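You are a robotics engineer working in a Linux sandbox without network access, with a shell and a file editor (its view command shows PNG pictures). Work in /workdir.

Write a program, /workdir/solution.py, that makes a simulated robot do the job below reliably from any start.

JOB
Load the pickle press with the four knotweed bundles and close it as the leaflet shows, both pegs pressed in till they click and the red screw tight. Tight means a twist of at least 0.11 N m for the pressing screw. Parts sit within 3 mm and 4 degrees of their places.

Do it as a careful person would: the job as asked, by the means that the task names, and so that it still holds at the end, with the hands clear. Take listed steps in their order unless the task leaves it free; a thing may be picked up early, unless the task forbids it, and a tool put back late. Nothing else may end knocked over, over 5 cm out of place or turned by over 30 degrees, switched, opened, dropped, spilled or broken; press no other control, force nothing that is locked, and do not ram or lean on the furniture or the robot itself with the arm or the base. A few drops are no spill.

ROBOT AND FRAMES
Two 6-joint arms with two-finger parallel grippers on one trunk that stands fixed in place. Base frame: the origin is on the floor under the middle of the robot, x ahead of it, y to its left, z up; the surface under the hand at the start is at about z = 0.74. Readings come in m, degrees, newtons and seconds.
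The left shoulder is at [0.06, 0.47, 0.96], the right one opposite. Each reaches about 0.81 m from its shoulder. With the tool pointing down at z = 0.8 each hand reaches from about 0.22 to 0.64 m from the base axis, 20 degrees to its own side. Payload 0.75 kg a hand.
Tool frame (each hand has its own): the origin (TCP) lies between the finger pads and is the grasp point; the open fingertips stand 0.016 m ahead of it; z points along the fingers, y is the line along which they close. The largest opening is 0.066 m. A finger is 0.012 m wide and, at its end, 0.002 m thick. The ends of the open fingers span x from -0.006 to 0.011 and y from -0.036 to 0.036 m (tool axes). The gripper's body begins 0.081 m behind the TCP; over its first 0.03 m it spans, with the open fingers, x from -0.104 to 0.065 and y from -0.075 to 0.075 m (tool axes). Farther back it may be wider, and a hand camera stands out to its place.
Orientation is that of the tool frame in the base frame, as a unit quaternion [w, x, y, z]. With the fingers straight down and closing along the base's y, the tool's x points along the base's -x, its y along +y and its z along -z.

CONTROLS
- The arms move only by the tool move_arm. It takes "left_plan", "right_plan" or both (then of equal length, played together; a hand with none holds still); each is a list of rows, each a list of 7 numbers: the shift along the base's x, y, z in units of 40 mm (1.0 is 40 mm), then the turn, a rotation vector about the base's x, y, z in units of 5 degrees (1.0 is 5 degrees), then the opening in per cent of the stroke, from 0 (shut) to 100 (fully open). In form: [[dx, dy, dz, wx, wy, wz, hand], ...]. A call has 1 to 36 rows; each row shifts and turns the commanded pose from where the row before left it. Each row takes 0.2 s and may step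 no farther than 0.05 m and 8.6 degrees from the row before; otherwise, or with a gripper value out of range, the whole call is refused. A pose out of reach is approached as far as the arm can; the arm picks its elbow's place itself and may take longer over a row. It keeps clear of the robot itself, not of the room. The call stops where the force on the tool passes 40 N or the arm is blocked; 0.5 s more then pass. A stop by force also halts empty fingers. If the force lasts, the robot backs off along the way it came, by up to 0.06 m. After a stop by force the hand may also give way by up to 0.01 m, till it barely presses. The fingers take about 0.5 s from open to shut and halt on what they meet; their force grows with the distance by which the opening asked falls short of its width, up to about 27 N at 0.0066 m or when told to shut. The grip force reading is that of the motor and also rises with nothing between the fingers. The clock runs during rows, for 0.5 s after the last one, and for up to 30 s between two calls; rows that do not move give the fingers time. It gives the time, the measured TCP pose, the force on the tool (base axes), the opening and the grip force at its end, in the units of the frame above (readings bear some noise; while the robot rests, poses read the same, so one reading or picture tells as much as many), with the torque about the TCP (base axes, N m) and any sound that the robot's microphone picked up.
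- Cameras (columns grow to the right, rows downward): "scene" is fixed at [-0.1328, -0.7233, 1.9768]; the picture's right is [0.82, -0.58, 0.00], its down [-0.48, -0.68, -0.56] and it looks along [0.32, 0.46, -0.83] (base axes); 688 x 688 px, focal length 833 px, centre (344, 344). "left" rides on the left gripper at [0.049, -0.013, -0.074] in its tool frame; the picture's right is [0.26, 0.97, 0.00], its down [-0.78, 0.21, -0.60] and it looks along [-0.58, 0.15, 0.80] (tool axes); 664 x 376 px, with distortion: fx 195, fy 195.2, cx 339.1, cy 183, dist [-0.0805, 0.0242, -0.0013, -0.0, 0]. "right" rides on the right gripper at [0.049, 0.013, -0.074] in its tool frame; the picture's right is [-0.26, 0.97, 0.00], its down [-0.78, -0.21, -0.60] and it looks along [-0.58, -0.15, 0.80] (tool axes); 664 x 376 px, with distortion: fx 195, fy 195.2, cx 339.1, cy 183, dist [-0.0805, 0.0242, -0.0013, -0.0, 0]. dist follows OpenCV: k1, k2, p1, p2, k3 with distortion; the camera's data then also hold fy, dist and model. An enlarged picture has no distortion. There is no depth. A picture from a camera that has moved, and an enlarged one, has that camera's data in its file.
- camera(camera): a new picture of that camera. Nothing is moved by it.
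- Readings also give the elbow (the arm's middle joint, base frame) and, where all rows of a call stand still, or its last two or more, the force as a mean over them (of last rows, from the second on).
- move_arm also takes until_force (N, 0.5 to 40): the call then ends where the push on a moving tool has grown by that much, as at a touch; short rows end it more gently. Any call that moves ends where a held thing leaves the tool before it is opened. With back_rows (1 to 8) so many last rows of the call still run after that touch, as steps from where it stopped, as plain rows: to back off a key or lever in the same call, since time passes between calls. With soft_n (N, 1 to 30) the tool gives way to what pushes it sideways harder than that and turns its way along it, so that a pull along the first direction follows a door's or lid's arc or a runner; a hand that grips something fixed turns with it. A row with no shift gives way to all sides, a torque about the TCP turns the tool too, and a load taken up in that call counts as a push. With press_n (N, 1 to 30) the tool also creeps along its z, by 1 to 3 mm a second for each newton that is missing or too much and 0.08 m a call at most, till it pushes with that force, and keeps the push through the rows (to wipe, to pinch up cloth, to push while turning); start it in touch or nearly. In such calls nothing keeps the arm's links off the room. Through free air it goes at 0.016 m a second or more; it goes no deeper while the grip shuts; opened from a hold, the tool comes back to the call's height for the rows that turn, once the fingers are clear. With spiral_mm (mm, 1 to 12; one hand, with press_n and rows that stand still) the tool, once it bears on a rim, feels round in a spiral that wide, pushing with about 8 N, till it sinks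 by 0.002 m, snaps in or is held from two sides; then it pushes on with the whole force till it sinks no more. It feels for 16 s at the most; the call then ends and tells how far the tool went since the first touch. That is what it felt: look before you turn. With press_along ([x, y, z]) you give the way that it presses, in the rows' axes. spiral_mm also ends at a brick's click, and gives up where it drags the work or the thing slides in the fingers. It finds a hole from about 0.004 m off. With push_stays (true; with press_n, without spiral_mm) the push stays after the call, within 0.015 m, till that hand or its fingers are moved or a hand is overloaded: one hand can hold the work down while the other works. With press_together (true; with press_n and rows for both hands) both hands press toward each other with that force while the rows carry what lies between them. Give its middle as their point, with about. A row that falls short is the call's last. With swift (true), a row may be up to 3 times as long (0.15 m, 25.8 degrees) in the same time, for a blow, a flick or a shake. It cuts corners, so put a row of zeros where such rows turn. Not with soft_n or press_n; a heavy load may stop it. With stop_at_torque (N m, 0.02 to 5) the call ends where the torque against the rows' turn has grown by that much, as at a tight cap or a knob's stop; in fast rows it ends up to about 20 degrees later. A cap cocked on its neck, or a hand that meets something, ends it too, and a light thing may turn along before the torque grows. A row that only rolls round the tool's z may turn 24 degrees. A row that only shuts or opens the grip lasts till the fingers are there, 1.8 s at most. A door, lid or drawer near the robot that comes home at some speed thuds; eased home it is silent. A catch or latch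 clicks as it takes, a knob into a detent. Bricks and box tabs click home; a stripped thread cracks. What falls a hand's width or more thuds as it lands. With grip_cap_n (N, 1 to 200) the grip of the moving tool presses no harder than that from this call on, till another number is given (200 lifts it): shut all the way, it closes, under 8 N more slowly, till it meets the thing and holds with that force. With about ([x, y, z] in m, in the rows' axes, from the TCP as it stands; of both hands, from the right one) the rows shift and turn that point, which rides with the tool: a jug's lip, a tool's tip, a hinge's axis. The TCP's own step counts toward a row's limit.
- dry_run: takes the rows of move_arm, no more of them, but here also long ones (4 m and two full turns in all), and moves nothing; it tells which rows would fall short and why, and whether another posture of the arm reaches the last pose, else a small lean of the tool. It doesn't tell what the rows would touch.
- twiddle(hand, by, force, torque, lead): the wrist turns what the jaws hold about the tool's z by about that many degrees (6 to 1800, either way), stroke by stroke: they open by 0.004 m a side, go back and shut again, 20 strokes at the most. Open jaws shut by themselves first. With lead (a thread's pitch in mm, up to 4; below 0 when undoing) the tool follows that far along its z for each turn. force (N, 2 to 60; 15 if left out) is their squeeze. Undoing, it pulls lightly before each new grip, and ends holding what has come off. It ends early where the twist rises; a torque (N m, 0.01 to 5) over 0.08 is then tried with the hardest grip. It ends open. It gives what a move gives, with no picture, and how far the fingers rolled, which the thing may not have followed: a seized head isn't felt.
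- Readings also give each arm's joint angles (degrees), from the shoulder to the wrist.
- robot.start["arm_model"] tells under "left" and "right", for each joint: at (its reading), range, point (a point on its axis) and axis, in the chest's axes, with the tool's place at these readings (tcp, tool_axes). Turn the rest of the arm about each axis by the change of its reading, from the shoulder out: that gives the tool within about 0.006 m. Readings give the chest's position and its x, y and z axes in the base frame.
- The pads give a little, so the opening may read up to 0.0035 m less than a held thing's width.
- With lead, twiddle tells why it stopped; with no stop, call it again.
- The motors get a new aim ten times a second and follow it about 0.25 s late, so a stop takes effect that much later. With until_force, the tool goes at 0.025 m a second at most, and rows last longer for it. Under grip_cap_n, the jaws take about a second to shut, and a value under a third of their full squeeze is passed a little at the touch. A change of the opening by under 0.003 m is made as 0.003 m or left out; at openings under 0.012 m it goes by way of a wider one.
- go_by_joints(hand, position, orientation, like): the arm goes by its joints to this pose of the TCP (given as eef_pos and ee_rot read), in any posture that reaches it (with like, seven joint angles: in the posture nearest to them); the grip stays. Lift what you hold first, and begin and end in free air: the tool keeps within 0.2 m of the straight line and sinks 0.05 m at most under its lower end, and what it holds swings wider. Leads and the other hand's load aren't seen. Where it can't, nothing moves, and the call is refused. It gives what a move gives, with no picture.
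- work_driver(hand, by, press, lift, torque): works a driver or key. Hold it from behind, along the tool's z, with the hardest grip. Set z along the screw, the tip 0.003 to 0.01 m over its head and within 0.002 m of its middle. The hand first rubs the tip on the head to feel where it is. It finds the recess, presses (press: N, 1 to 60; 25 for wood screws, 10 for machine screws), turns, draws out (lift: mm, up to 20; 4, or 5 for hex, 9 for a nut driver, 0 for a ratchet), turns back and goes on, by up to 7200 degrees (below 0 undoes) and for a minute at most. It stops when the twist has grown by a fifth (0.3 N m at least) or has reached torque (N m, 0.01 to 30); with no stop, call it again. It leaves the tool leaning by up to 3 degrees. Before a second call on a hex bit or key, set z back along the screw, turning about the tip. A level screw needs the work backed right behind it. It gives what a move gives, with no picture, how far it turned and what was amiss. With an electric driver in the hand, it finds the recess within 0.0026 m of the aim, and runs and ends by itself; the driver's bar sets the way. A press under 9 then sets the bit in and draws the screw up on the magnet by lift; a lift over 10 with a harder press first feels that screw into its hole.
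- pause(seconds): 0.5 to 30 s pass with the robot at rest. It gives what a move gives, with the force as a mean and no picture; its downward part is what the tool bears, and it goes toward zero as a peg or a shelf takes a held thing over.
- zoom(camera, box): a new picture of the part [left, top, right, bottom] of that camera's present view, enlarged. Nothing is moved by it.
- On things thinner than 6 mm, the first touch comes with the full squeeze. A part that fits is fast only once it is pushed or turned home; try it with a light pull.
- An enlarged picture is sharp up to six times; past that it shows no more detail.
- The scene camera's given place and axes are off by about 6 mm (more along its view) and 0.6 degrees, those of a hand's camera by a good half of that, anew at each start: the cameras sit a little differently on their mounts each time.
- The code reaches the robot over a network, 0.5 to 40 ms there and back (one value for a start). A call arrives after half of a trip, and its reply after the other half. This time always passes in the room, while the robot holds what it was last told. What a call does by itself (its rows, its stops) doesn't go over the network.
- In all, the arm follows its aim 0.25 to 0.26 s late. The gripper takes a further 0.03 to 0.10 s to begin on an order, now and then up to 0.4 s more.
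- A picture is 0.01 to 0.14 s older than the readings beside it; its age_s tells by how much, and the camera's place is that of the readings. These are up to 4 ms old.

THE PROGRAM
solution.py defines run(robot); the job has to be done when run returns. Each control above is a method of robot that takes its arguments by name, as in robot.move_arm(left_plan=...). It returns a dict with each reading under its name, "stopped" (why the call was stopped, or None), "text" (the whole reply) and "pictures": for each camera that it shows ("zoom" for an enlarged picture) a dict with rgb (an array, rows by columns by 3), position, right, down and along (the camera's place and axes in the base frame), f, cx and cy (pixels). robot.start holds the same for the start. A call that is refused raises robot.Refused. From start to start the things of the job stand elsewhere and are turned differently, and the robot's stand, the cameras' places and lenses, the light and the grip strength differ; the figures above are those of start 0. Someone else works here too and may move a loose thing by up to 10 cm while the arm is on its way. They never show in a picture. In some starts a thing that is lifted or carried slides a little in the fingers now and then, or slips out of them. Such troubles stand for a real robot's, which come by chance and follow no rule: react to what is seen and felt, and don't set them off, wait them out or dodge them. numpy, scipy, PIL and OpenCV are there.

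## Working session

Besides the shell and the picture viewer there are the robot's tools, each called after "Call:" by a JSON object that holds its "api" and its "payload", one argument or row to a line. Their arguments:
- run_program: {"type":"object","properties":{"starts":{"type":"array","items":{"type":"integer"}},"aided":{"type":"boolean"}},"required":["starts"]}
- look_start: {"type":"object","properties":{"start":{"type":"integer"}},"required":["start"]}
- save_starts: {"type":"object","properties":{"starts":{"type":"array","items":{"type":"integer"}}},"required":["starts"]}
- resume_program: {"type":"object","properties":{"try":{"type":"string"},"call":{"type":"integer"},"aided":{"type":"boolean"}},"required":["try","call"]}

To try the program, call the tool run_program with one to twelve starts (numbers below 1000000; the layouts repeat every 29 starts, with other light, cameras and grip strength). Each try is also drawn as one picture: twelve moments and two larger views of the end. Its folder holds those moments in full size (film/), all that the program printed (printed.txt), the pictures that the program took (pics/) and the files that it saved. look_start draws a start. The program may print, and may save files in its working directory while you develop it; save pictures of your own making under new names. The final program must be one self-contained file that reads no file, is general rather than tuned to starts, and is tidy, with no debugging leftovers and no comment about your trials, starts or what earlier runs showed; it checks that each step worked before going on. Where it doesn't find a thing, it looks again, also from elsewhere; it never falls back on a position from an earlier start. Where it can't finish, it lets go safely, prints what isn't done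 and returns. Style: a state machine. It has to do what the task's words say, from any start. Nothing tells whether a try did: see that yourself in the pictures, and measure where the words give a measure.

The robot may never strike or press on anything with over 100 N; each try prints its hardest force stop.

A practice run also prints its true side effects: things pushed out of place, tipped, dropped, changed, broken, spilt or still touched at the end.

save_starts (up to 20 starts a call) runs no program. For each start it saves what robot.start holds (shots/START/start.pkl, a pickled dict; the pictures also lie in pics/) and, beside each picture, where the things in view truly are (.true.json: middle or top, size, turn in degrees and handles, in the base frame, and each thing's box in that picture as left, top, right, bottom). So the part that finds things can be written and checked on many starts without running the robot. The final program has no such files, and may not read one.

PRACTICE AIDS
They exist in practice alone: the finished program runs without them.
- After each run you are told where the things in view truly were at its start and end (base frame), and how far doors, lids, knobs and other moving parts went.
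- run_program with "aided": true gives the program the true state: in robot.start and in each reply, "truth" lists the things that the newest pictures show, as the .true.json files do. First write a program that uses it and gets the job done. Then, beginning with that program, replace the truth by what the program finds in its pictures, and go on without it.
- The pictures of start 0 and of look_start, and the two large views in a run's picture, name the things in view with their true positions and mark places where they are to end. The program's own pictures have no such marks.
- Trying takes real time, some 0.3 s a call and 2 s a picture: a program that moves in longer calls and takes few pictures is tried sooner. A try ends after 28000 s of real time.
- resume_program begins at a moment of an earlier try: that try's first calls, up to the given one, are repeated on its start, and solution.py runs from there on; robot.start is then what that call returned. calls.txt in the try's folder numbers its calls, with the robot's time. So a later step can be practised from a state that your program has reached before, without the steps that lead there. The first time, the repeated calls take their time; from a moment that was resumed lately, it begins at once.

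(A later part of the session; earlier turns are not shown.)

```bash
cd /workdir; cat src/c_vision.py src/d_arm.py
```

```text
# ---------------------------------------------------------------- pictures

def camera_pose(picture):
    axes = np.column_stack([picture["right"], picture["down"], picture["along"]])
    left, _, right = np.linalg.svd(axes)
    return pose(left @ right, picture["position"])


def cross2(a, b):
    return a[..., 0] * b[..., 1] - a[..., 1] * b[..., 0]


class View:
    """A picture without distortion, and the pose of its camera.

    hidden: the mask of pixels not to be heeded; blockers: the (pose, boxes) that may stand in front of what is sought
    twins: the places of other things that look like it
    """

    NEAR = 0.008

    def __init__(self, rgb, focal, centre, camera):
        self.rgb, self.focal, self.centre, self.camera = rgb, focal, np.asarray(centre, float), camera
        self.size = np.array(rgb.shape[1::-1])
        self.log = np.log(cv2.GaussianBlur(rgb.astype(np.float32), (0, 0), 0.8) + 12)
        self.hidden = np.zeros(rgb.shape[:2], np.uint8)
        self.blockers, self.twins = [], []

    @classmethod
    def of(cls, picture, camera):
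        return cls(picture["rgb"], picture["f"], (picture["cx"] - 0.5, picture["cy"] - 0.5), camera)

    def coarser(self, focal):
        """This view scaled down so that its focal length is at most the given one."""
        if focal >= self.focal:
            return self
        scale = focal / self.focal
        rgb = cv2.resize(self.rgb, None, fx=scale, fy=scale, interpolation=cv2.INTER_AREA)
        return View(rgb, focal, (self.centre + 0.5) * scale - 0.5, self.camera)

    def pixels(self, seen):
        """Pixels of points given in the camera's frame."""
        return seen[..., :2] / np.maximum(seen[..., 2:], 1e-4) * self.focal + self.centre

    def project(self, points):
        return self.pixels(apply(inverse(self.camera), points))

    def inside(self, pixels, border=0):
        return ((pixels >= border) & (pixels <= self.size - 1 - border)).all(-1)

    def hull(self, seen):
        """Corners of the outline of a convex piece, in the camera's frame."""
        front, behind = seen[seen[:, 2] >= self.NEAR], seen[seen[:, 2] < self.NEAR]
        if len(front) == 0:
            return None
        if len(behind):
            share = (front[:, None, 2:] - self.NEAR) / (front[:, None, 2:] - behind[None, :, 2:])
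            seen = np.vstack([front, (front[:, None] + share * (behind[None] - front[:, None])).reshape(-1, 3)])
        return seen[cv2.convexHull(self.pixels(seen).astype(np.float32), returnPoints=False)[:, 0]]

    def cover(self, solids, at):
        """The mask of what these pieces cover."""
        mask = np.zeros_like(self.hidden)
        for piece in solids:
            corners = self.hull(apply(inverse(self.camera) @ at, piece))
            if corners is not None:
                fixed = np.round(np.clip(self.pixels(corners), -1e5, 1e5) * 8).astype(np.int32)
                cv2.fillConvexPoly(mask, fixed, 1, shift=3)
        return mask

    def hide(self, solids, at):
        self.hidden |= cv2.dilate(self.cover(solids, at), np.ones((5, 5), np.uint8))

    def blocked(self, points):
        """Which points lie behind one of the blockers."""
        hit = np.zeros(len(points), bool)
        for at, boxes in self.blockers:
            eye = apply(inverse(at), self.camera[:3, 3])
            rays = (apply(inverse(at), points) - eye)[:, None, None] + 1e-9
            shares = (boxes - eye) / rays
            enter, leave = shares.min(2).max(2), shares.max(2).min(2)
            hit |= ((enter < leave) & (leave > 0) & (enter < 1 - 2 * MM / norm(rays[:, 0]))).any(1)
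        return hit

    def _walk(self, corners, spacing, stride):
        """Points along a hull, no closer than spacing (pixels) and stride (m), with their outward normals."""
        ends = np.roll(corners, -1, 0)
        steps = self.pixels(ends) - self.pixels(corners)
        counts = np.minimum(norm(steps) / spacing, norm(ends - corners) / stride) + 1e-9
        starts = np.r_[0, np.cumsum(counts)]
        at = np.arange(0.5, starts[-1])
        i = np.searchsorted(starts, at, "right") - 1
        share = (at - starts[i]) / counts[i]
        return corners[i] + share[:, None] * (ends[i] - corners[i]), unit(steps[i, ::-1] * [1, -1])

    def outline(self, shape, at, spacing=4.0, whole=False):
        """Visible points of a thing's outline (camera frame), their normals, and which are on holes or marks."""
        relative = inverse(self.camera) @ at
        hulls = [h for h in (self.hull(apply(relative, piece)) for piece in shape.solids) if h is not None]
        stride = 0.7 * spacing * norm(relative[:3, 3]) / self.focal
        parts = [np.zeros((0, 6))]
        for corners in hulls:
            seen, normals = self._walk(corners, spacing, stride)
            outside = self.pixels(seen) + 1.5 * normals
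            keep = np.ones(len(seen), bool)
            for other in hulls:
                if other is not corners:
                    polygon = self.pixels(other)
                    keep &= (cross2(np.roll(polygon, -1, 0) - polygon, outside[:, None] - polygon) < 0).any(1)
            parts.append(np.column_stack([seen, normals, np.zeros(len(seen))])[keep])
        for hole in shape.holes:
            seen = apply(relative, hole)
            if relative[:3, 2] @ unit(seen.mean(0)) < -0.3 and seen[:, 2].min() > self.NEAR:
                seen, normals = self._walk(self.hull(seen), spacing / 2, stride / 2)
                parts.append(np.column_stack([seen, -normals, np.ones(len(seen))]))
        seen, ways, facing = np.moveaxis(shape.marks @ relative[:3, :3].T, 1, 0)
        seen = seen + relative[:3, 3]
        normals = unit(self.pixels(seen + MM * ways) - self.pixels(seen))[:, ::-1] * [-1, 1]
        turned_to = ((facing * unit(seen)).sum(1) < -0.3) & (seen[:, 2] > self.NEAR)
        rows = np.vstack(parts + [np.column_stack([seen, normals, np.ones(len(seen))])[turned_to]])
        if not whole and len(rows):
            rows = rows[self.inside(self.pixels(rows[:, :3]), 4)]
            x, y = np.round(self.pixels(rows[:, :3])).astype(int).T
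            rows = rows[self.hidden[y, x] == 0]
            rows = rows[~self.blocked(apply(self.camera, rows[:, :3]))]
        return rows[:, :3], rows[:, 3:5], rows[:, 5] > 0

    def edges(self, shape, seen, normals, inner, reach):
        """Offset along each normal of the likeliest step down in a shape's tones, and that step's strength."""
        steps = np.arange(-int(reach) - 3, int(reach) + 4, dtype=np.float32)
        line = self.pixels(seen)[:, None] + steps[None, :, None] * normals[:, None]
        sideways = np.column_stack([-normals[:, 1], normals[:, 0]])[:, None]
        profile = 0
        for side in (-1, 1, 0):
            grid = (line + side * sideways).astype(np.float32)
            profile = profile + cv2.remap(self.log, grid, None, cv2.INTER_LINEAR, borderMode=cv2.BORDER_REPLICATE) / 3
        change = profile[:, :-2] - profile[:, 2:]
        fall = np.where(inner[:, None], change @ shape.ink, (change @ shape.tones.T).max(-1))
        before, here, after, steps = fall[:, :-2], fall[:, 1:-1], fall[:, 2:], steps[2:-2]
        peak = (here >= before) & (here > after)
        peak &= cv2.remap(self.hidden, grid, None, cv2.INTER_NEAREST)[:, 2:-2] == 0
        merit = peak * np.sqrt(np.clip(here, 0, 0.3)) * np.exp(-0.5 * (steps / (0.8 * reach + 1)) ** 2)
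        best = (np.arange(len(seen)), merit.argmax(1))
        bend = np.minimum(before - 2 * here + after, -1e-9)[best]
        offsets = steps[best[1]] + np.clip(0.5 * (before - after)[best] / bend, -0.5, 0.5)
        return offsets, np.where(merit[best] > 0, here[best], 0)

    def gradients(self, seen, normals, pivot):
        """How far each outline point moves along its normal for a twist of the thing about pivot."""
        depth = seen[:, 2:]
        push = self.focal / depth * np.column_stack([normals, -(normals * seen[:, :2]).sum(1) / depth[:, 0]])
        push = push @ self.camera[:3, :3].T
        return np.column_stack([push, np.cross(apply(self.camera, seen) - pivot, push)])


class Fit:
    """A thing's outline laid on the edges in a view, starting from a guess near its expected pose.

    twist: from the expected pose to the one found; covariance: of that twist
    match: share of the visible outline that lies on edges; shown: share of the outline that is visible
    marked: the match of its holes and marks alone
    """

    REACHES = (12, 8, 5, 3, 2, 2)
    FAINT = 0.03
    INDEPENDENT_POINTS = 40

    def __init__(self, view, shape, expected, prior, guess=None):
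        self.view, self.twist = view, np.zeros(6) if guess is None else twist_to(expected, guess)
        self.covariance, self.surprise = prior, 0.0
        self.match = self.marked = self.shown = 0.0
        self.pose = nudged(expected, self.twist)
        stiffness = np.linalg.inv(prior)
        for reach in self.REACHES:
            seen, normals, inner = view.outline(shape, self.pose)
            if len(seen) < 8:
                return
            slopes = view.gradients(seen, normals, self.pose[:3, 3])
            offsets, strengths = view.edges(shape, seen, normals, inner, reach)
            trust = np.clip(strengths / 0.12, 0, 1) * (strengths > self.FAINT)
            trust *= min(0.5, self.INDEPENDENT_POINTS / len(offsets))
            step = np.zeros(6)
            for scale in reach / np.array([1, 2, 3, 4, 4]):
                weights = trust / (1 + ((offsets - slopes @ step) / max(scale, 1.0)) ** 2) ** 2
                information = slopes.T @ (slopes * weights[:, None]) + stiffness
                step = np.linalg.solve(information, slopes.T @ (weights * offsets) - stiffness @ self.twist)
            self.pose = nudged(self.pose, step)
            self.twist = twist_to(expected, self.pose)
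        self.covariance = np.linalg.inv(information)
        hits = (strengths > self.FAINT) & (abs(offsets - slopes @ step) < 1.5)
        self.match, self.marked = hits.mean(), hits[inner].sum() / max(inner.sum(), 8)
        self.shown = len(offsets) / max(len(view.outline(shape, self.pose, whole=True)[0]), 1)
        self.surprise = np.sqrt(self.twist @ stiffness @ self.twist)

    def merit(self):
        mistaken = any(norm(self.pose[:3, 3] - twin) < 16 * MM for twin in self.view.twins)
        return self.match - 0.01 * self.surprise - 0.8 * max(0.25 - self.shown, 0) - mistaken

    @classmethod
    def best(cls, view, shape, expected, prior, guesses=(None,)):
        return max((cls(view, guise, expected, prior, guess) for guise in shape.guises for guess in guesses),
                   key=cls.merit)


class Sweep:
    """Scores a shape's outline against a view's edges at every place of a lattice on a plane."""

    DIRECTIONS = 24
    UNSEEN = 0.2

    def __init__(self, view, shape, step, distance):
        self.view, self.shape, self.step = view, shape, step
        self.scale = min(1.0, 1.5 * distance / (step * view.focal))
        size = np.maximum(np.round(view.size * self.scale).astype(int), 8)
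        self.scale = size / view.size
        colours = cv2.GaussianBlur(cv2.resize(view.log, size, interpolation=cv2.INTER_AREA), (0, 0), 0.8)
        slopes = []
        for tone in np.float32(shape.glance):
            dx, dy = cv2.Sobel(colours @ tone, -1, 1, 0) / 4, cv2.Sobel(colours @ tone, -1, 0, 1) / 4
            slopes.append((dx, dy) / (np.hypot(dx, dy) + 0.04))
        hidden = cv2.resize(view.hidden * 255, size, interpolation=cv2.INTER_AREA) > 0
        self.answers = []
        for angle in np.arange(self.DIRECTIONS) * 2 * np.pi / self.DIRECTIONS:
            cos, sin = np.float32([np.cos(angle), np.sin(angle)])
            answer = np.max([np.maximum(-cos * dx - sin * dy, 0) for dx, dy in slopes], axis=0) ** 3
            answer[hidden] = self.UNSEEN
            self.answers.append(answer)

    def scores(self, at, axes, cells, points):
        """Mean answer for the pose shifted by -cells..cells steps along each of two axes."""
        view, size = self.view, 2 * cells + 1
        extent = np.ptp(view.project(apply(at, self.shape.points)), axis=0).sum()
        seen, normals, inner = view.outline(self.shape, at, np.clip(extent / points, 1, 50), whole=True)
        seen, normals = seen[~inner], normals[~inner]
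        total = np.zeros((size, size), np.float32)
        if len(seen) == 0:
            return total
        pick = np.linspace(0, len(seen) - 1, min(points, len(seen))).astype(int)
        centre = (view.centre + 0.5) * self.scale - 0.5
        lens = np.array([[view.focal * self.scale[0], 0, centre[0]],
                         [0, view.focal * self.scale[1], centre[1]], [0, 0, 1]])
        strides = lens @ view.camera[:3, :3].T @ np.transpose(axes) * self.step
        corners = seen[pick] @ lens.T - cells * strides.sum(1)
        kinds = np.round(np.arctan2(normals[pick, 1], normals[pick, 0]) / (2 * np.pi) * self.DIRECTIONS).astype(int)
        for corner, kind in zip(corners, kinds % self.DIRECTIONS):
            total += cv2.warpPerspective(self.answers[kind], np.column_stack([strides, corner]), (size, size),
                                         flags=cv2.INTER_LINEAR | cv2.WARP_INVERSE_MAP, borderValue=self.UNSEEN)
        return total / len(pick)

    def peaks(self, poses, axes, span, count=1, points=48, clutter=0.0):
        """The best (score, pose) at separate places within span of any of the poses.

        So much of the mean score round about as clutter tells is taken off.
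        """
        cells = int(np.ceil(span / self.step))
        scores = np.array([self.scores(at, axes, cells, points) for at in poses])
        best, found = scores.max(0), []
        if clutter:
            best -= clutter * cv2.GaussianBlur(best, (0, 0), 0.7 * self.shape.radius / self.step)
        for _ in range(count):
            row, column = np.unravel_index(best.argmax(), best.shape)
            offset = (np.array([column, row]) - cells) * self.step @ np.array(axes)
            found.append((best[row, column], moved(poses[scores[:, row, column].argmax()], offset)))
            cv2.circle(best, (int(column), int(row)), int(np.ceil(0.015 / self.step)), 0, -1)
        return found


# ---------------------------------------------------------------- arms

class Setback(Exception):
    """A step did not go as planned."""


class Slide(Setback):
    """A held thing has moved in the fingers, so that its way has to be planned anew."""


class Arm:
    """One arm. Postures are (waist, upper arm's rise, elbow bend, forearm roll, wrist pitch, wrist roll) in degrees.

    All poses here are in terms of the arm's readings. Its joints are soft and stick, so each is aimed past its
    goal by what it sags and by the band of its friction, on the side towards which it moves.
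    """

    UPPER_ARM, FOREARM, HAND = 0.3059, 0.300, 0.1997
    OPEN = 0.066
    LOWEST = np.array([-170, 14, 22, -165, 14, -170])
    HIGHEST = np.array([170, 170, 158, 165, 120, 170])
    BANDS = np.array([0.15, 0.65, 0.35, 0.15, 0.2, 0.2])
    LEAST_TRAVEL = np.array([0.35, 0.5, 0.5, 0.5, 0.5, 0.5])
    STIFFNESS = np.radians([103, 270, 225, 43, 115, 10])  # N m for each degree that a joint trails its aim
    WEIGHTS = np.array([6.5, 2.5, 2.5])  # N, as if borne at the elbow, the wrist and the TCP

    def __init__(self, robot, side):
        self.robot, self.side = robot, side
        self.shoulder = np.add(robot.start["chest position"], robot.start["arm_model"][side]["point"][1])
        self.trim, self.heard = np.zeros(6), ""
        self.note(robot.start)
        self.opening, self.trouble = self.width, None
        self.resync()

    def postures(self, poses):
        """Postures for tool poses; not a number where a pose is out of reach."""
        across, along = poses[..., :3, 0], poses[..., :3, 2]
        wrist = poses[..., :3, 3] - self.HAND * along - self.shoulder
        reach, upper, fore = norm(wrist), self.UPPER_ARM, self.FOREARM
        with np.errstate(invalid="ignore"):
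            rise = np.arcsin(wrist[..., 2] / reach)
            up = rise + np.arccos((reach ** 2 + upper ** 2 - fore ** 2) / (2 * reach * upper))
            down = rise - np.arccos((reach ** 2 + fore ** 2 - upper ** 2) / (2 * reach * fore))
        waist = np.arctan2(wrist[..., 1], wrist[..., 0])
        ahead, left, above = self._forearm_axes(waist, down)
        roll = np.arctan2((along * left).sum(-1), -(along * above).sum(-1))
        pitch = np.arccos(np.clip((along * ahead).sum(-1), -1, 1))
        hinge = np.cos(roll)[..., None] * left + np.sin(roll)[..., None] * above
        twist = np.arctan2((across * hinge).sum(-1), -(across * np.cross(along, hinge)).sum(-1))
        return np.degrees(np.stack([waist, up, up - down, roll, pitch, twist], -1))

    @staticmethod
    def _forearm_axes(waist, rise):
        ahead = np.stack([np.cos(rise) * np.cos(waist), np.cos(rise) * np.sin(waist), np.sin(rise)], -1)
        left = np.stack([-np.sin(waist), np.cos(waist), 0 * waist], -1)
        return ahead, left, np.cross(ahead, left)

    def joints(self, postures):
        """Places of the elbow and the wrist."""
        waist, up, bend = np.moveaxis(np.radians(postures)[..., :3], -1, 0)
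        elbow = self.shoulder + self.UPPER_ARM * self._forearm_axes(waist, up)[0]
        return elbow, elbow + self.FOREARM * self._forearm_axes(waist, up - bend)[0]

    def poses(self, postures):
        waist, up, bend, roll, pitch, twist = np.moveaxis(np.radians(postures), -1, 0)
        ahead, left, above = self._forearm_axes(waist, up - bend)
        roll, pitch, twist = roll[..., None], pitch[..., None], twist[..., None]
        hinge = np.cos(roll) * left + np.sin(roll) * above
        along = np.cos(pitch) * ahead + np.sin(pitch) * np.cross(hinge, ahead)
        across = np.sin(twist) * hinge - np.cos(twist) * np.cross(along, hinge)
        out = np.zeros(np.shape(waist) + (4, 4))
        out[..., :3, :] = np.stack([across, np.cross(along, across), along,
                                    self.joints(postures)[1] + self.HAND * along], -1)
        out[..., 3, 3] = 1
        return out

    def slack(self, postures):
        """Degrees left to the nearest joint limit; negative where a posture is not to be had."""
        return np.nan_to_num(np.minimum(postures - self.LOWEST, self.HIGHEST - postures).min(-1), nan=-99)

    def note(self, reply):
        w, x, y, z = reply[self.side + "_ee_rot"]
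        self.tool = pose(Rotation.from_quat([x, y, z, w]).as_matrix(), reply[self.side + "_eef_pos"])
        self.posture = self.postures(self.tool)
        self.width = reply[self.side + "_width"]
        self.force = np.array(reply[self.side + "_ft_force"])
        self.moment = np.array(reply[self.side + "_moment"])
        self.heard += str(reply.get("heard") or "")
        self.reply = reply

    def _aim_for(self, posture):
        nearby = posture + 0.1 * np.eye(7, 6)
        energy = self.WEIGHTS @ np.array([*self.joints(nearby), self.poses(nearby)[:, :3, 3]])[..., 2]
        sag = (energy[:6] - energy[6]) / np.radians(0.1) / self.STIFFNESS
        return posture + sag + self.trim + self.sides * self.BANDS

    def resync(self):
        """Ask for the pose in which the arm stands, since the robot may have another one in mind."""
        self.commanded, self.aim, self.goal, self.sides = self.tool, self.posture, self.posture, np.zeros(6)
        aim = self._aim_for(self.goal)
        asked = self.poses(aim)
        with suppress(self.robot.Refused):
            self.note(self.robot.go_by_joints(
                hand=self.side, position=asked[:3, 3].tolist(), like=self.reply[self.side + "_joint angles"],
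                orientation=np.roll(Rotation.from_matrix(asked[:3, :3]).as_quat(), 1).tolist()))
            self.commanded, self.aim = asked, aim

    def _row(self, target):
        """The row from the commanded pose to target, in the steps to which the robot rounds."""
        step = twist_to(self.commanded, target)
        metres, degrees = np.round(step[:3], 4), np.round(np.degrees(step[3:]), 1)
        self.commanded = nudged(self.commanded, np.r_[metres, np.radians(degrees)])
        return [*(metres / 0.04).tolist(), *(degrees / 5).tolist(),
                float(np.clip(100 * self.opening / self.OPEN, 0, 100))]

    def _play(self, rows, **guards):
        for first in range(0, len(rows), 36):
            self.note(self.robot.move_arm(**{self.side + "_plan": rows[first:first + 36]}, **guards))
            self.trouble = self.reply["stopped"] or ("out of reach" if "out of reach" in self.reply["text"] else None)
            if self.trouble or "press_n" in guards:
                self.resync()
            if self.trouble:
                return False
        return True

    def follow(self, path, pace=0.03, **guards):
        """Go through postures, at most pace metres a row. Tells whether it got through unstopped."""
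        aims = [self.aim]
        for posture in path:
            self.sides = np.where(abs(posture - self.goal) > 0.03, np.sign(posture - self.goal), self.sides)
            self.goal = np.array(posture)
            aim = self._aim_for(self.goal)
            between = self.poses(np.linspace(aims[-1], aim, 9))
            distance, angle = 8 * np.max([gap(a, b) for a, b in zip(between, between[1:])], axis=0)
            count = int(max(distance / pace, angle / 6, abs(aim - aims[-1]).max() / 8)) + 1
            aims += list(np.linspace(aims[-1], aim, count + 1)[1:])
        self.aim = aims[-1]
        return self._play([self._row(target) for target in self.poses(np.array(aims[1:]))], **guards)

    def straight(self, start, target, step=0.015):
        """Postures along a straight line, slowing down towards its end."""
        distance, angle = gap(start, target)
        count = int(max(distance / step, angle / 4)) + 1
        shares = np.r_[np.arange(1, count), count - np.array([0.5, 0.2, 0.05, 0, 0])] / count
        path = self.postures(np.array([blend(start, target, share) for share in shares]))
        if self.slack(path).min() < -5:
            raise Setback(f"the {self.side} arm cannot follow the way")
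        return list(path)

    def line(self, target, **guards):
        return self.follow(self.straight(self.poses(self.goal), target), **guards)

    def stroke(self, start, target, **guards):
        """Go to start and from there straight to target, with every joint freed from where it stuck."""
        way = self.postures(start) - self.postures(target)
        wind_up = np.where(way < -0.05, -1, 1) * np.maximum(self.LEAST_TRAVEL - abs(way), 0)
        lead_in = self.straight(self.poses(self.goal), start)[:-5] + [self.postures(start) + wind_up] * 2
        return self.follow(lead_in + self.straight(start, target), **guards)

    def settle(self, start, target, within=0.7 * MM, tries=5):
        """Repeat a stroke through free air, trimming its aim till the readings agree with the target."""
        for attempt in range(tries):
            if not self.stroke(start, target):
                return False
            if norm(self.lag()) > 9 * MM:
                self.trouble = "something is in its way"
                return False
            if norm(self.lag() * [1, 1, 0.5]) < within and gap(self.tool, target)[1] < 1:
                break
            self.trim = np.clip(self.trim + (self.goal - self.posture) * (0.6 if attempt else 0.8), -1.2, 1.2)
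        return True

    def push(self, at, forces):
        """Bear on what the tool touches at a pose with some forces (N) in turn."""
        posture = self.postures(at)
        levers = (self.poses(posture + 0.1 * np.eye(6))[:, :3, 3] - at[:3, 3]) / np.radians(0.1)
        return self.follow(np.repeat(posture + forces @ levers.T / self.STIFFNESS, 2, 0))

    def feel(self, way, force, radius):
        """Press along a way, feeling round in a spiral (radius in mm) for a place to sink in."""
        self._play([self._row(self.commanded)] * 2, press_n=force, spiral_mm=radius, press_along=way.tolist())

    def twist(self, axis, degrees, advance, torque):
        """Turn about and advance (m) along an axis, given as a pose, in one go. Tells whether the torque was met."""
        start = inverse(axis) @ self.commanded
        shares = np.linspace(0, 1, int(np.ceil(degrees / 5)) + 1)[1:]
        self._play([self._row(axis @ moved(spin(UP, share * degrees), share * advance * UP) @ start)
                    for share in shares], stop_at_torque=torque)
        self.resync()
        if self.trouble and "torque" not in self.trouble:
            raise Setback(f"the {self.side} arm was held back: {self.trouble}")
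        return bool(self.trouble)

    def lag(self):
        """How far the tool is held back from the pose last asked for."""
        return self.poses(self.goal)[:3, 3] - self.tool[:3, 3]

    def grip(self, opening):
        self.opening = min(opening, self.OPEN)
        self._play([self._row(self.commanded)] * 2)
        return self.width
```

```bash
cd /workdir; cat src/e_map.py
```

```text
# ---------------------------------------------------------------- cameras and the map of the table

class Thing:
    """Something on the table. Its pose is relative to its carrier (a hand or another thing) if it has one."""

    def __init__(self, name, shape):
        self.name, self.shape = name, shape
        self.carrier, self.local = None, None
        self.last_seen, self.misses = None, []

    @property
    def pose(self):
        return self.local if self.carrier is None else self.carrier.pose @ self.local

    @property
    def known(self):
        return self.local is not None and (self.carrier is None or self.carrier.known)

    @property
    def root(self):
        """The hand or loose thing with which it moves."""
        return self if self.carrier is None else getattr(self.carrier, "root", self.carrier)


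class Camera:
    """A camera whose readings are off by `local`: a turn about, and a shift of, the frame that it rides on."""

    known, carrier = True, None

    def __init__(self, robot, name, read):
        self.robot, self.name, self.read = robot, name, read
        self.lens = robot.start["pictures"][name]
        self.size = np.array(self.lens["rgb"].shape[1::-1])
        self.mount = inverse(read) @ camera_pose(self.lens)
        self.local = np.eye(4)

    def true(self, read):
        return pose(self.local[:3, :3] @ read[:3, :3], read[:3, 3] + self.local[:3, 3])

    def as_read(self, poses):
        out = moved(poses, -self.local[:3, 3])
        out[..., :3, :3] = self.local[:3, :3].T @ out[..., :3, :3]
        return out

    @property
    def pose(self):
        return self.true(self.read)

    def drift(self):
        """Covariance by which its error may have changed since this was last asked."""
        return np.zeros((6, 6))

    def track(self, place):
        """Take in the place that a picture gives for the camera."""

    def box_around(self, points):
        """The part of the plain picture that shows these points, or None."""
        seen = apply(inverse(self.pose @ self.mount), points)
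        rays = seen[:, :2] / np.maximum(seen[:, 2:], 0.01)
        square = np.minimum((rays ** 2).sum(1, keepdims=True), 3.0)
        first, second = self.lens.get("dist", (0, 0))[:2]
        pixels = rays * (1 + first * square + second * square ** 2) * self.lens["f"] + (self.lens["cx"], self.lens["cy"])
        low, high = np.clip(pixels.min(0) - 3, 0, self.size), np.clip(pixels.max(0) + 3, 0, self.size)
        if (high - low).min() < 6:
            return None
        half = np.maximum(high - low, self.size / 6) / 2
        middle = np.clip((low + high) / 2, half, self.size - half)
        return np.r_[middle - half, middle + half]

    def view(self, box=None):
        box = np.r_[0, 0, self.size] if box is None else box
        picture = self.robot.zoom(camera=self.name, box=[int(round(side)) for side in box])["pictures"]["zoom"]
        self.track(camera_pose(picture))
        return View.of(picture, self.pose @ self.mount)

    def wide_view(self):
        """The whole view at twice the plain picture's sharpness, pieced together from its quarters."""
        half = self.size // 2
        quarters = [self.view(np.r_[half * (i, j), half * (i + 1, j + 1)]) for j in (0, 1) for i in (0, 1)]
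        whole = self.view()
        focal, centre, size = 2 * whole.focal, 2 * whole.centre + 0.5, 2 * whole.size
        rgb = cv2.resize(whole.rgb, size, interpolation=cv2.INTER_CUBIC)
        for part in quarters:
            scale = focal / part.focal
            placing = np.column_stack([scale * np.eye(2), centre - scale * part.centre])
            cv2.warpAffine(part.rgb, placing, size, rgb, cv2.INTER_LINEAR, cv2.BORDER_TRANSPARENT)
        return View(rgb, focal, centre, whole.camera)

    def mask(self, view, held=False):
        """Hide from a view what the robot itself covers."""


class Hand(Camera):
    """An arm's gripper with its camera. Its pose is that of the tool."""

    def __init__(self, robot, side):
        self.arm = Arm(robot, side)
        super().__init__(robot, side, self.arm.tool)
        self.load, self.grasp = None, None
        self.last_posture = self.arm.posture
        self.pictured_reply, self.read_mount = None, None

    @property
    def read(self):
        return self.arm.tool

    @read.setter
    def read(self, tool):
        self.arm.tool, self.arm.posture = tool, self.arm.postures(tool)

    def track(self, place):
        """The arm creeps at rest; follow that from the first picture after its last move."""
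        if self.pictured_reply is not self.arm.reply:
            self.pictured_reply, self.read_mount = self.arm.reply, inverse(self.read) @ place
        self.read = place @ inverse(self.read_mount)

    def drift(self):
        change = np.nan_to_num(norm((self.arm.posture - self.last_posture) * [1, 1, 1, 1, 1, 0.4]))
        self.last_posture = self.arm.posture
        return spread(min(0.07 * change, 6.0), min(0.016 * change, 1.4))

    def load_points(self):
        """Points on what it holds, in the tool frame."""
        return apply(self.load.local, self.load.shape.skin) if self.load else np.zeros((0, 3))

    def obstacles(self, tool):
        """The shapes and poses of the hand and its arm when the tool is at a pose."""
        elbow, wrist = self.arm.joints(self.arm.postures(self.as_read(tool)))
        ends = (wrist, self.arm.shoulder) if np.isfinite(elbow).all() else ()
        return [(hand_shape(self.arm.width), tool)] + [(LIMB, pose(align(X, elbow - end), end)) for end in ends]

    def burden(self, tool):
        return [(self.load.shape, tool @ self.load.local)] if self.load else []

    def mask(self, view, held=False):
        view.hide(fingers(self.arm.width, margin=0.7) + finger_roots(self.arm.width), self.pose)
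        if self.load and not held:
            shape = self.load.shape
            view.hide([grown(piece, min(0.025 * shape.radius, 2 * MM)) for piece in shape.solids], self.load.pose)

    def calibrate(self):
        """Find where the camera really sits on the hand from the outline of the fingers."""
        tool, doubt, worst = np.eye(4), spread(3.5, 0.35), 1.0
        for opening in (Arm.OPEN, 0.03):
            width = self.arm.grip(opening)
            tips = Shape(-WHITE, fingers(width, (0, 30)))
            view = self.view(self.box_around(apply(self.pose, block(20, 500 * width + 20, (-14, 24)))))
            view.camera = self.mount
            heights = [shift(z=z) for z in range(-9, 10)]
            guess = Sweep(view, tips, 0.7 * MM, 0.1).peaks(heights, (X, Y), 10 * MM, points=90)[0][1]
            guess = guess if opening == Arm.OPEN else tool
            view.hide(fingers(width, (29, 64), 1.5), guess)
            fit = Fit(view, tips, tool, doubt, guess)
            tool, doubt, worst = fit.pose, fit.covariance, min(worst, fit.match)
        self.mount = inverse(tool) @ self.mount
        return worst > 0.65


class Map:
    """Keeps the things' poses and the cameras' errors in step with one another (a Kalman filter).

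    Each has six numbers in the state: the twist by which its local pose may be off, in its carrier's axes.
    """

    def __init__(self, cameras, things):
        self.slots = {item: slice(6 * i, 6 * i + 6) for i, item in enumerate([*cameras, *things])}
        self.covariance = np.zeros((6 * len(self.slots),) * 2)
        for camera in cameras:
            self.loosen(camera, spread(6, 3.5) if isinstance(camera, Hand) else spread(9, 0.7))

    @staticmethod
    def _axes(carrier):
        return np.eye(6) if carrier is None else np.kron(np.eye(2), carrier.pose[:3, :3])

    def loosen(self, item, covariance):
        axes = self._axes(item.carrier)
        self.covariance[self.slots[item], self.slots[item]] += axes.T @ covariance @ axes

    def _riding(self, item, point):
        """How the state moves a frame at point that is fixed to item."""
        rows = np.zeros((6, len(self.covariance)))
        while item is not None:
            lever = np.eye(6)
            lever[:3, 3:] = np.cross(np.eye(3), point - item.pose[:3, 3]).T
            rows[:, self.slots[item]] = lever @ self._axes(item.carrier)
            item = item.carrier
        return rows

    def enter(self, thing, at, covariance, beside=None, carrier=None):
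        """Put a thing on the map, loose or with a carrier; beside names what its pose was reckoned from."""
        slot = self.slots[thing]
        rows = self._axes(carrier).T @ (self._riding(beside, at[:3, 3]) - self._riding(carrier, at[:3, 3]))
        shared = rows @ self.covariance
        own = shared @ rows.T
        self.covariance[slot], self.covariance[:, slot] = shared, shared.T
        self.covariance[slot, slot] = own
        thing.carrier, thing.local = carrier, at if carrier is None else inverse(carrier.pose) @ at
        self.loosen(thing, covariance)

    @staticmethod
    def forget(thing):
        thing.last_seen, thing.carrier, thing.local = thing.pose, None, None

    def height_doubt(self, camera):
        """What a camera's error adds to the covariance of a guess that a thing lies flat at some height."""
        self.loosen(camera, camera.drift())
        own = self.covariance[self.slots[camera], self.slots[camera]]
        return np.diag(np.diag(own) * [0, 0, 2, 1, 1, 0])

    def doubt(self, camera, thing):
        """Covariance of a thing's pose as seen from a camera, and the rows that give it."""
        for item in (camera, thing.root):
            if isinstance(item, Hand):
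                self.loosen(item, item.drift())
        point = thing.pose[:3, 3]
        rows = self._riding(thing, point) - self._riding(camera, point)
        ray = point - (camera.pose @ camera.mount)[:3, 3]
        ragged = thing.shape.ragged
        flaws = spread(0.15 + 1.0 * norm(ray), 0.3 + ragged * np.array([45, 45, 5]), pose(align(UP, ray)))
        flaws[:3, :3] += np.outer(ray, ray) * (0.003 + 0.4 * MM / thing.shape.radius + ragged) ** 2
        return rows @ self.covariance @ rows.T + flaws, rows

    def absorb(self, fit, prior, rows):
        gain = self.covariance @ rows.T @ np.linalg.inv(prior)
        self._correct(gain @ fit.twist, gain @ (prior - fit.covariance) @ gain.T)

    def touch(self, thing, height):
        """Take in that a thing was felt to be at a height."""
        shared = self.covariance @ self._riding(thing, thing.pose[:3, 3])[2]
        gain = shared / (self._riding(thing, thing.pose[:3, 3])[2] @ shared + MM ** 2)
        self._correct(gain * (height - thing.pose[2, 3]), np.outer(gain, shared))

    def _correct(self, change, learnt):
        self.covariance -= learnt
        self.covariance = (self.covariance + self.covariance.T) / 2
        for item, slot in self.slots.items():
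            if item.local is not None:
                item.local = nudged(item.local, change[slot])
```

```bash
cd /workdir; cat src/f_eyes.py
```

```text
# ---------------------------------------------------------------- finding things

WORK_AREA = np.array([[0.16, -0.68], [0.9, 0.72]])
LEAST_MARKED = {TUB: 0.6, GRID: 0.7, PLATE: 0.45, LID: 0.6, BUNDLE: 0.45}


class Eyes:
    """Takes pictures of things and keeps the map up to date."""

    def __init__(self, cameras, things):
        self.cameras, self.things = cameras, things
        self.map = Map(cameras, things)
        self.let_downs = []  # shapes and places at which a hand's camera found none of them

    def support(self, points):
        """Height of the table or board under each point."""
        heights = np.full(len(points), TABLE)
        for board in self.things:
            if board.shape in BOARDS and board.known:
                over = (abs(apply(inverse(board.pose), points)[:, :2]) < board.shape.boxes[0, 1, :2]).all(1)
                heights[over] = BOARD_TOP
        return heights

    def resting(self, shape, at, level=True):
        """The pose of a thing that lies about there, and the covariance of that guess."""
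        heights = np.array([TABLE])
        if shape not in (*BOARDS, LEAFLET):
            heights = self.support(apply(at, grown(shape.points, 3 * MM)))
        at = moved(at, UP * (heights.mean() + shape.rest[2, 3] - at[2, 3]))
        lean = 8 if shape.radius < 0.06 else 2.5
        if level and np.ptp(heights) == 0:
            return at, spread((60, 60, 0.6), (0.4, 0.4, 30)) + spread(0, (0, 0, 7 * (shape is SCREW)), at)
        return at, spread((60, 60, 5), (lean, lean, 30))

    def _clear(self, camera, view, thing, strict=False):
        """Mark in a view what may stand in front of a thing or be taken for it; if strict, also what is half clear."""
        camera.mask(view, held=thing is not None and thing.carrier is camera)
        others = [other for other in self.things if other.known and other is not thing
                  and other.shape not in BOARDS and other.carrier is not camera]
        view.blockers = [(other.pose, other.shape.boxes if strict else other.shape.opaque) for other in others]
        view.blockers += [(at, shape.boxes) for shape, at in self._robot_parts(camera)]
        view.twins = [other.pose[:3, 3] for other in others if thing is not None and other.shape is thing.shape]
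        return view

    def _robot_parts(self, camera):
        """The shapes and poses of the parts of the robot that may come between a camera and the table."""
        return [(ROBOT_BODY, np.eye(4))] + [part for hand in self.cameras if isinstance(hand, Hand) and hand is not camera
                                            for part in hand.obstacles(hand.pose)]

    def picture(self, camera, thing, poses, margin):
        """A close view that shows a thing at any of some poses and a margin (m) round it, or None."""
        points = apply(np.array(poses), thing.shape.bounds).reshape(-1, 1, 3)
        box = camera.box_around((points + margin * np.array([X, -X, Y, -Y])).reshape(-1, 3))
        if box is None:
            return None
        view = camera.view(box)
        distance = norm(poses[0][:3, 3] - view.camera[:3, 3])
        return self._clear(camera, view.coarser(distance / thing.shape.grain), thing)

    @staticmethod
    def seek(view, shape, poses, span, axes=(X, Y)):
        """The pose that suits a view best, among some poses shifted by up to span along two axes."""
        distance = norm(poses[0][:3, 3] - view.camera[:3, 3])
        step = max(span / 12, 2 * distance / view.focal)
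        return Sweep(view, shape.guises[0], step, distance).peaks(poses, axes, span)[0][1]

    def scatter(self, view, shape, expected, prior):
        """A few poses that suit a view, out of many that are spread over a prior."""
        ray = unit(expected[:3, 3] - view.camera[:3, 3])
        twists = np.random.default_rng(0).multivariate_normal(np.zeros(6), 2 * prior, (3, 16))
        twists[..., :3] = (twists[..., :3] @ ray)[..., None] * ray
        axes = align(UP, ray).T[:2]
        span = np.clip(3 * np.sqrt(np.linalg.eigvalsh(axes @ prior[:3, :3] @ axes.T)[-1]), 8 * MM, 0.04)
        return [self.seek(view, shape, [nudged(expected, twist) for twist in group], span, axes) for group in twists]

    def measure(self, camera, thing, expected, prior, span, swing):
        """Fit a thing in a close picture, seeking it within span (m) and swing (degrees) on the level."""
        shape = thing.shape
        count = int(np.radians(swing) * shape.radius / max(span / 6, 2 * MM))
        poses = [turned(expected, UP, angle) for angle in np.linspace(-swing, swing, 2 * count + 3)[1:-1]]
        view = self.picture(camera, thing, poses, max(span + 2 * MM, 8 * MM + 0.15 * shape.radius))
        return view and Fit.best(view, shape, expected, prior, (None, self.seek(view, shape, poses, span)))

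    @staticmethod
    def convincing(fit, shape):
        return fit is not None and fit.merit() >= shape.fair - 0.23 and fit.shown >= 0.06 and fit.surprise < 6

    def _astray(self, view, thing, prior):
        """How far a thing may have slid or tipped unnoticed, and where a view suggests that it is then."""
        shape, at = thing.shape, thing.pose
        if isinstance(thing.carrier, Hand):
            tool, swivel = thing.carrier.pose, shape in (PLATE, LID)
            pinch, slide = tool @ shift(2.6, 0, 10), 4 + 0.1 * norm(thing.local[:3, 3]) / MM
            poses = [pinch @ spin(Y, pitch) @ inverse(pinch) @ at @ spin(UP, yaw)
                     for pitch in range(-18, 19, 6) for yaw in (range(-20, 21, 5) if swivel else [0])]
            return (spread((slide, 0.6, slide), (1.5, 8, 1.5), tool) + spread(0, (0, 0, 8 * swivel), at),
                    [self.seek(view, shape, group, 9 * MM, tool[:3, ::2].T[:2]) for group in (poses, [at])])
        if thing.carrier and shape is SCREW:
            return spread(3, (3, 3, 40)), [self.seek(view, shape, [turned(at, UP, yaw) for yaw in range(-90, 90, 6)], 8 * MM)]
        doubt = spread((4, 4, 5), (4, 4, 4))
        return doubt, self.scatter(view, shape, at, prior + doubt)

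    def observe(self, camera, thing, firm=False):
        """Look for a thing where the map has it, or unless firm, near there. Corrects the map; tells if it is there."""
        shape = thing.shape
        for _ in range(2):
            prior, rows = self.map.doubt(camera, thing)
            ray = unit((thing.pose - camera.pose @ camera.mount)[:3, 3])
            flatten = np.column_stack([np.eye(2), ray[:2] / max(-ray[2], 0.4)])
            span = np.clip(3 * np.sqrt(np.linalg.eigvalsh(flatten @ prior[:3, :3] @ flatten.T)[-1]), 4 * MM, 0.05)
            swing = np.clip(3 * np.degrees(np.sqrt(prior[5, 5])), 1, 25)
            fit = self.measure(camera, thing, thing.pose, prior, span, swing)
            if fit is None:
                return False
            if fit.match < shape.fair and thing.carrier is not camera:
                guesses = self.scatter(fit.view, shape, thing.pose, prior)
                fit = max(fit, Fit.best(fit.view, shape, thing.pose, prior, guesses), key=Fit.merit)
            if (fit.match < shape.fair or fit.surprise > 3.5) and not firm:
                doubt, guesses = self._astray(fit.view, thing, prior)
                other = Fit.best(fit.view, shape, thing.pose, prior + doubt, [fit.pose, *guesses])
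                gain = other.merit() - fit.merit() + 0.1 * (fit.surprise > 3.5)
                seated = isinstance(thing.carrier, Thing) and shape in (GRID, PLATE)
                if gain > 0.4 * (1 - shape.fair) + 0.03 + 0.07 * seated and other.match > shape.fair - 0.1:
                    self.map.loosen(thing, doubt)
                    fit, prior = other, prior + doubt
            if not self.convincing(fit, shape):
                return False
            self.map.absorb(fit, prior, rows)
            if span < 0.4 * shape.radius:
                break
        return True

    def pinpoint(self, hand, thing, point):
        """Bring a hand's camera into step with the part of a thing round a point. Tells whether that is there."""
        box = hand.box_around(point + block(24, 24, 12))
        if box is None:
            return False
        view = hand.view(box)
        ray = point - view.camera[:3, 3]
        view = self._clear(hand, view.coarser(norm(ray) / (0.17 * MM)), thing)
        self.map.loosen(hand, spread((1.2, 1.2, 0.2), 0, pose(align(UP, ray))))
        prior, rows = self.map.doubt(hand, thing)
        fit = Fit(view, thing.shape, thing.pose, prior)
        if fit.match > 0.6:
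            self.map.absorb(fit, prior, rows)
        return fit.match > 0.6

    def _sketch(self, hand, thing=None):
        """An empty view from a hand, with what would be in its way."""
        blank = np.zeros((*hand.size[::-1] // 2, 3), np.uint8)
        view = View(blank, hand.lens["f"] / 2.1, hand.size / 4, hand.pose @ hand.mount)
        return self._clear(hand, view, thing, strict=True)

    def shares(self, hand, tools, thing, at, blockers=()):
        """How much of a thing's outline at a pose a hand would see from each of some tool poses."""
        view, shares = self._sketch(hand, thing), []
        view.blockers += [(place, shape.opaque) for shape, place in blockers]
        for tool in tools:
            view.camera = tool @ hand.mount
            shown, whole = (len(view.outline(thing.shape, at, 3, whole)[0]) for whole in (False, True))
            shares.append(min(shown / max(whole, 1), 0.92))
        return np.array(shares)

    def chances(self, hand, tools, spots):
        """How likely a hand is to notice a small thing at each of some spots, from each of some tool poses."""
        view = self._sketch(hand)
        view.hidden = cv2.dilate(view.hidden, np.ones((15, 15), np.uint8))
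        view.blockers = [(thing.pose, thing.shape.boxes) for thing in self.things
                         if thing.known and thing.shape in (TUB, LIDDED_TUB, LEAFLET)]
        chances = np.zeros((len(tools), len(spots)))
        for row, tool in zip(chances, tools):
            view.camera = tool @ hand.mount
            shown = np.flatnonzero(view.inside(view.project(spots), 10))
            x, y = view.project(spots[shown]).astype(int).T
            shown = shown[(view.hidden[y, x] == 0) & ~view.blocked(spots[shown])]
            row[shown] = np.clip((0.47 - norm(spots[shown] - view.camera[:3, 3])) / 0.14, 0, 1)
        return chances

    @staticmethod
    def candidates(view, shape, area, lies):
        """Likely poses (score, pose) of a shape within an area, at any yaw in one of some lies; the best first."""
        eye = view.camera[:3, 3]
        cell = np.clip(0.3 * (eye[2] - TABLE), 0.06, 0.36)
        step = max(2 * MM, shape.radius / (36 if shape is TUB else 22))
        yaws = np.arange(0, shape.period, min(np.degrees(2 * step / shape.radius), 12))
        counts = np.ceil((area[1] - area[0]) / cell).astype(int)
        half = (area[1] - area[0]) / counts / 2
        sweeps, found, clutter = {}, [], 0.8 * (shape is PEG)
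        for index in np.ndindex(*counts):
            middle = np.r_[area[0] + (2 * np.array(index) + 1) * half, TABLE + 4 * MM]
            seen = apply(inverse(view.camera), middle)
            if seen[2] < 0.04 or not view.inside(view.pixels(seen), -cell * view.focal / seen[2] / 2):
                continue
            band = round(2 * np.log2(seen[2]))
            if band not in sweeps:
                sweeps[band] = Sweep(view, shape, step, 2 ** (band / 2))
            poses = [moved(spin(UP, yaw) @ lie, middle) for yaw in yaws for lie in lies]
            found += sweeps[band].peaks(poses, (X, Y), half.max(), 6, 24 if shape.radius < 0.06 else 48, clutter)
        return sorted((peak for peak in found if peak[0] > 0.28 - 0.13 * clutter), key=lambda peak: -peak[0])

    def _taken(self, shape, at):
        """Whether a pose lies off the table or where something else is; the leaflet faces the robot from the back."""
        boards, border = shape in BOARDS, min(0.7 * shape.radius, 0.12)
        if (at[:2, 3] < WORK_AREA[0] + border).any() or (at[:2, 3] > WORK_AREA[1] - border).any():
            return True
        if shape is LEAFLET and (at[0, 3] < WORK_AREA[:, 0].mean() - 0.04 or at[0, 2] > -0.6):
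            return True
        return any(box_distance(other.pose, other.shape.boxes, at[:3, 3])
                   < (60 if boards else 9 if other.shape is shape else 2) * MM
                   for other in self.things if other.known and (other.shape in BOARDS) == boards)

    @staticmethod
    def quality(fit, shape, shown):
        """How much better than fair a fit is, where some share of the outline ought to show."""
        return (fit.match - shape.fair - 0.5 * max(shown - fit.shown, 0) - (fit.surprise > 6)
                - 0.6 * max(LEAST_MARKED.get(shape, 0) - fit.marked, 0))

    def examine(self, camera, thing, at):
        """Take a close look at a candidate. Tells the quality of its fit, that fit, and whether it lies level."""
        shape = thing.shape
        expected, prior = self.resting(shape, at)
        fit = self.measure(camera, thing, expected, prior + self.map.height_doubt(camera),
                           8 * MM + 0.13 * shape.radius, 20 if shape.radius < 0.06 else 4)
        if fit is None:
            return -np.inf, None, True
        options = [(fit, True)]
        for level, flip in [(False, 0)] + [(True, 180)] * (shape is PRESS_BOARD):
            guess = turned(fit.pose, UP, flip)
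            expected, prior = self.resting(shape, guess, level)
            guesses = [guess]
            if shape.radius < 0.06 and isinstance(camera, Hand) and 0.35 < fit.match < shape.fair:
                guesses += [self.seek(fit.view, shape, [turned(expected @ spin(X, pitch), UP, yaw) for yaw in (-8, 0, 8)],
                                      12 * MM) for pitch in (-22, -11, 11, 22)]
            options.append((Fit.best(fit.view, shape, expected, prior + self.map.height_doubt(camera), guesses), level))
        return max(((self.quality(fit, shape, 0.8) - 0.07 * (not level), fit, level) for fit, level in options),
                   key=lambda verdict: verdict[0])

    def adopt(self, camera, thing, fit, level):
        """Put a thing on the map where a fit has it."""
        shape, found = thing.shape, fit.pose
        if shape.period == 180 and thing.last_seen is not None and found[:3, 0] @ thing.last_seen[:3, 0] < 0:
            found = found @ spin(UP, 180)
        flat = moved(spin(UP, yaw_of(found)) @ shape.rest, found[:3, 3])
        self.map.enter(thing, *self.resting(shape, flat, level))
        prior, rows = self.map.doubt(camera, thing)
        self.map.absorb(Fit.best(fit.view, shape, thing.pose, prior, [found]), prior, rows)

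    def overview(self, camera, things):
        """A wide view, without the robot, in which to seek some things."""
        for twin in self.things:
            if isinstance(camera, Hand) and twin.known and not twin.carrier and any(
                    twin.shape is thing.shape for thing in things):
                self.observe(camera, twin, firm=True)
        view = camera.wide_view()
        camera.mask(view)
        for shape, at in self._robot_parts(camera):
            view.hide(shape.solids, at)
        return view

    def search(self, camera, things, area, leniency=0.1):
        """Look over an area for things whose places are not known. Tells whether all were found."""
        view = self.overview(camera, things)
        for shape in dict.fromkeys(thing.shape for thing in things):
            missing = [thing for thing in things if thing.shape is shape and not thing.known]
            for other in self.things:
                if missing and other.known and other.shape not in BOARDS:
                    view.hide(other.shape.solids if other.shape in (LEAFLET, BUNDLE) else other.shape.blocks, other.pose)
            tried, doubtful = [], []
            for _, at in self.candidates(view, shape, area, [shape.rest]) if missing else []:
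                if self._taken(shape, at) or any(norm(at[:3, 3] - spot) < 0.015 for spot in tried):
                    continue
                tried.append(at[:3, 3])
                quality, fit, level = self.examine(camera, missing[0], at)
                if not isinstance(camera, Hand):
                    quality -= 0.2 * sum(kind is shape and norm(at[:2, 3] - spot) < 0.025 for kind, spot in self.let_downs)
                if quality > 0.04 and not self._taken(shape, fit.pose):
                    self.adopt(camera, missing.pop(0), fit, level)
                elif quality > -leniency:
                    doubtful.append((quality, fit, level))
                if not missing or len(tried) >= (9 if shape.radius < 0.06 else 6):
                    break
            for _, fit, level in sorted(doubtful, key=lambda verdict: -verdict[0]):
                if missing and not self._taken(shape, fit.pose):
                    self.adopt(camera, missing.pop(0), fit, level)
        return all(thing.known for thing in things)

    def rummage(self, hand, thing, room, leniency):
        """Look round where a thing was last seen for it lying on or in something else in a room, level or not."""
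        shape, middle = thing.shape, thing.last_seen[:2, 3]
        view = self.overview(hand, [thing])
        for twin in self.things:
            if twin.known and twin.shape is shape:
                view.hide(shape.solids, twin.pose)
        tilts = [(X, 0), (X, 20), (X, -20), (X, 45), (X, -45), (Y, 20), (Y, -20)] + [(X, 90)] * (shape in (PEG, SCREW))
        best = (-leniency, None)
        for height in range(4, 70, 16):
            lies = [raised(turned(shape.rest, axis, degrees), height) for axis, degrees in tilts]
            peaks = self.candidates(view, shape, np.array([middle - 0.09, middle + 0.09]), lies)
            for at in [at for _, at in peaks if abs(room.distance(apply(at, shape.skin))) < 12 * MM][:2]:
                prior = spread((60, 60, 12), (14, 14, 30))
                fit = self.measure(hand, thing, at, prior, 10 * MM, 12)
                if fit is not None:
                    guesses = self.scatter(fit.view, shape, fit.pose, spread(4, 7))
                    fit = Fit.best(fit.view, shape, at, prior, [fit.pose, *guesses])
                    afloat = abs(room.distance(apply(fit.pose, shape.skin)) + 2 * MM)
                    quality = self.quality(fit, shape, 0.5) - 20 * max(afloat - 5 * MM, 0) + min(fit.merit(), 0)
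                    best = max(best, (quality, fit), key=lambda verdict: verdict[0])
        if best[1] is not None:
            handy = UP + unit((hand.arm.shoulder - best[1].pose[:3, 3]) * [1, 1, 0]) / 2
            rolls = range(0, 360, {PEG: 10, SCREW: 180}.get(shape, 360))
            found = max((best[1].pose @ spin(UP, roll) for roll in rolls), key=lambda at: at[:3, 1] @ handy)
            self.map.enter(thing, found, spread(8, 8), beside=hand)
            if not self.observe(hand, thing, firm=True):
                self.map.forget(thing)
```

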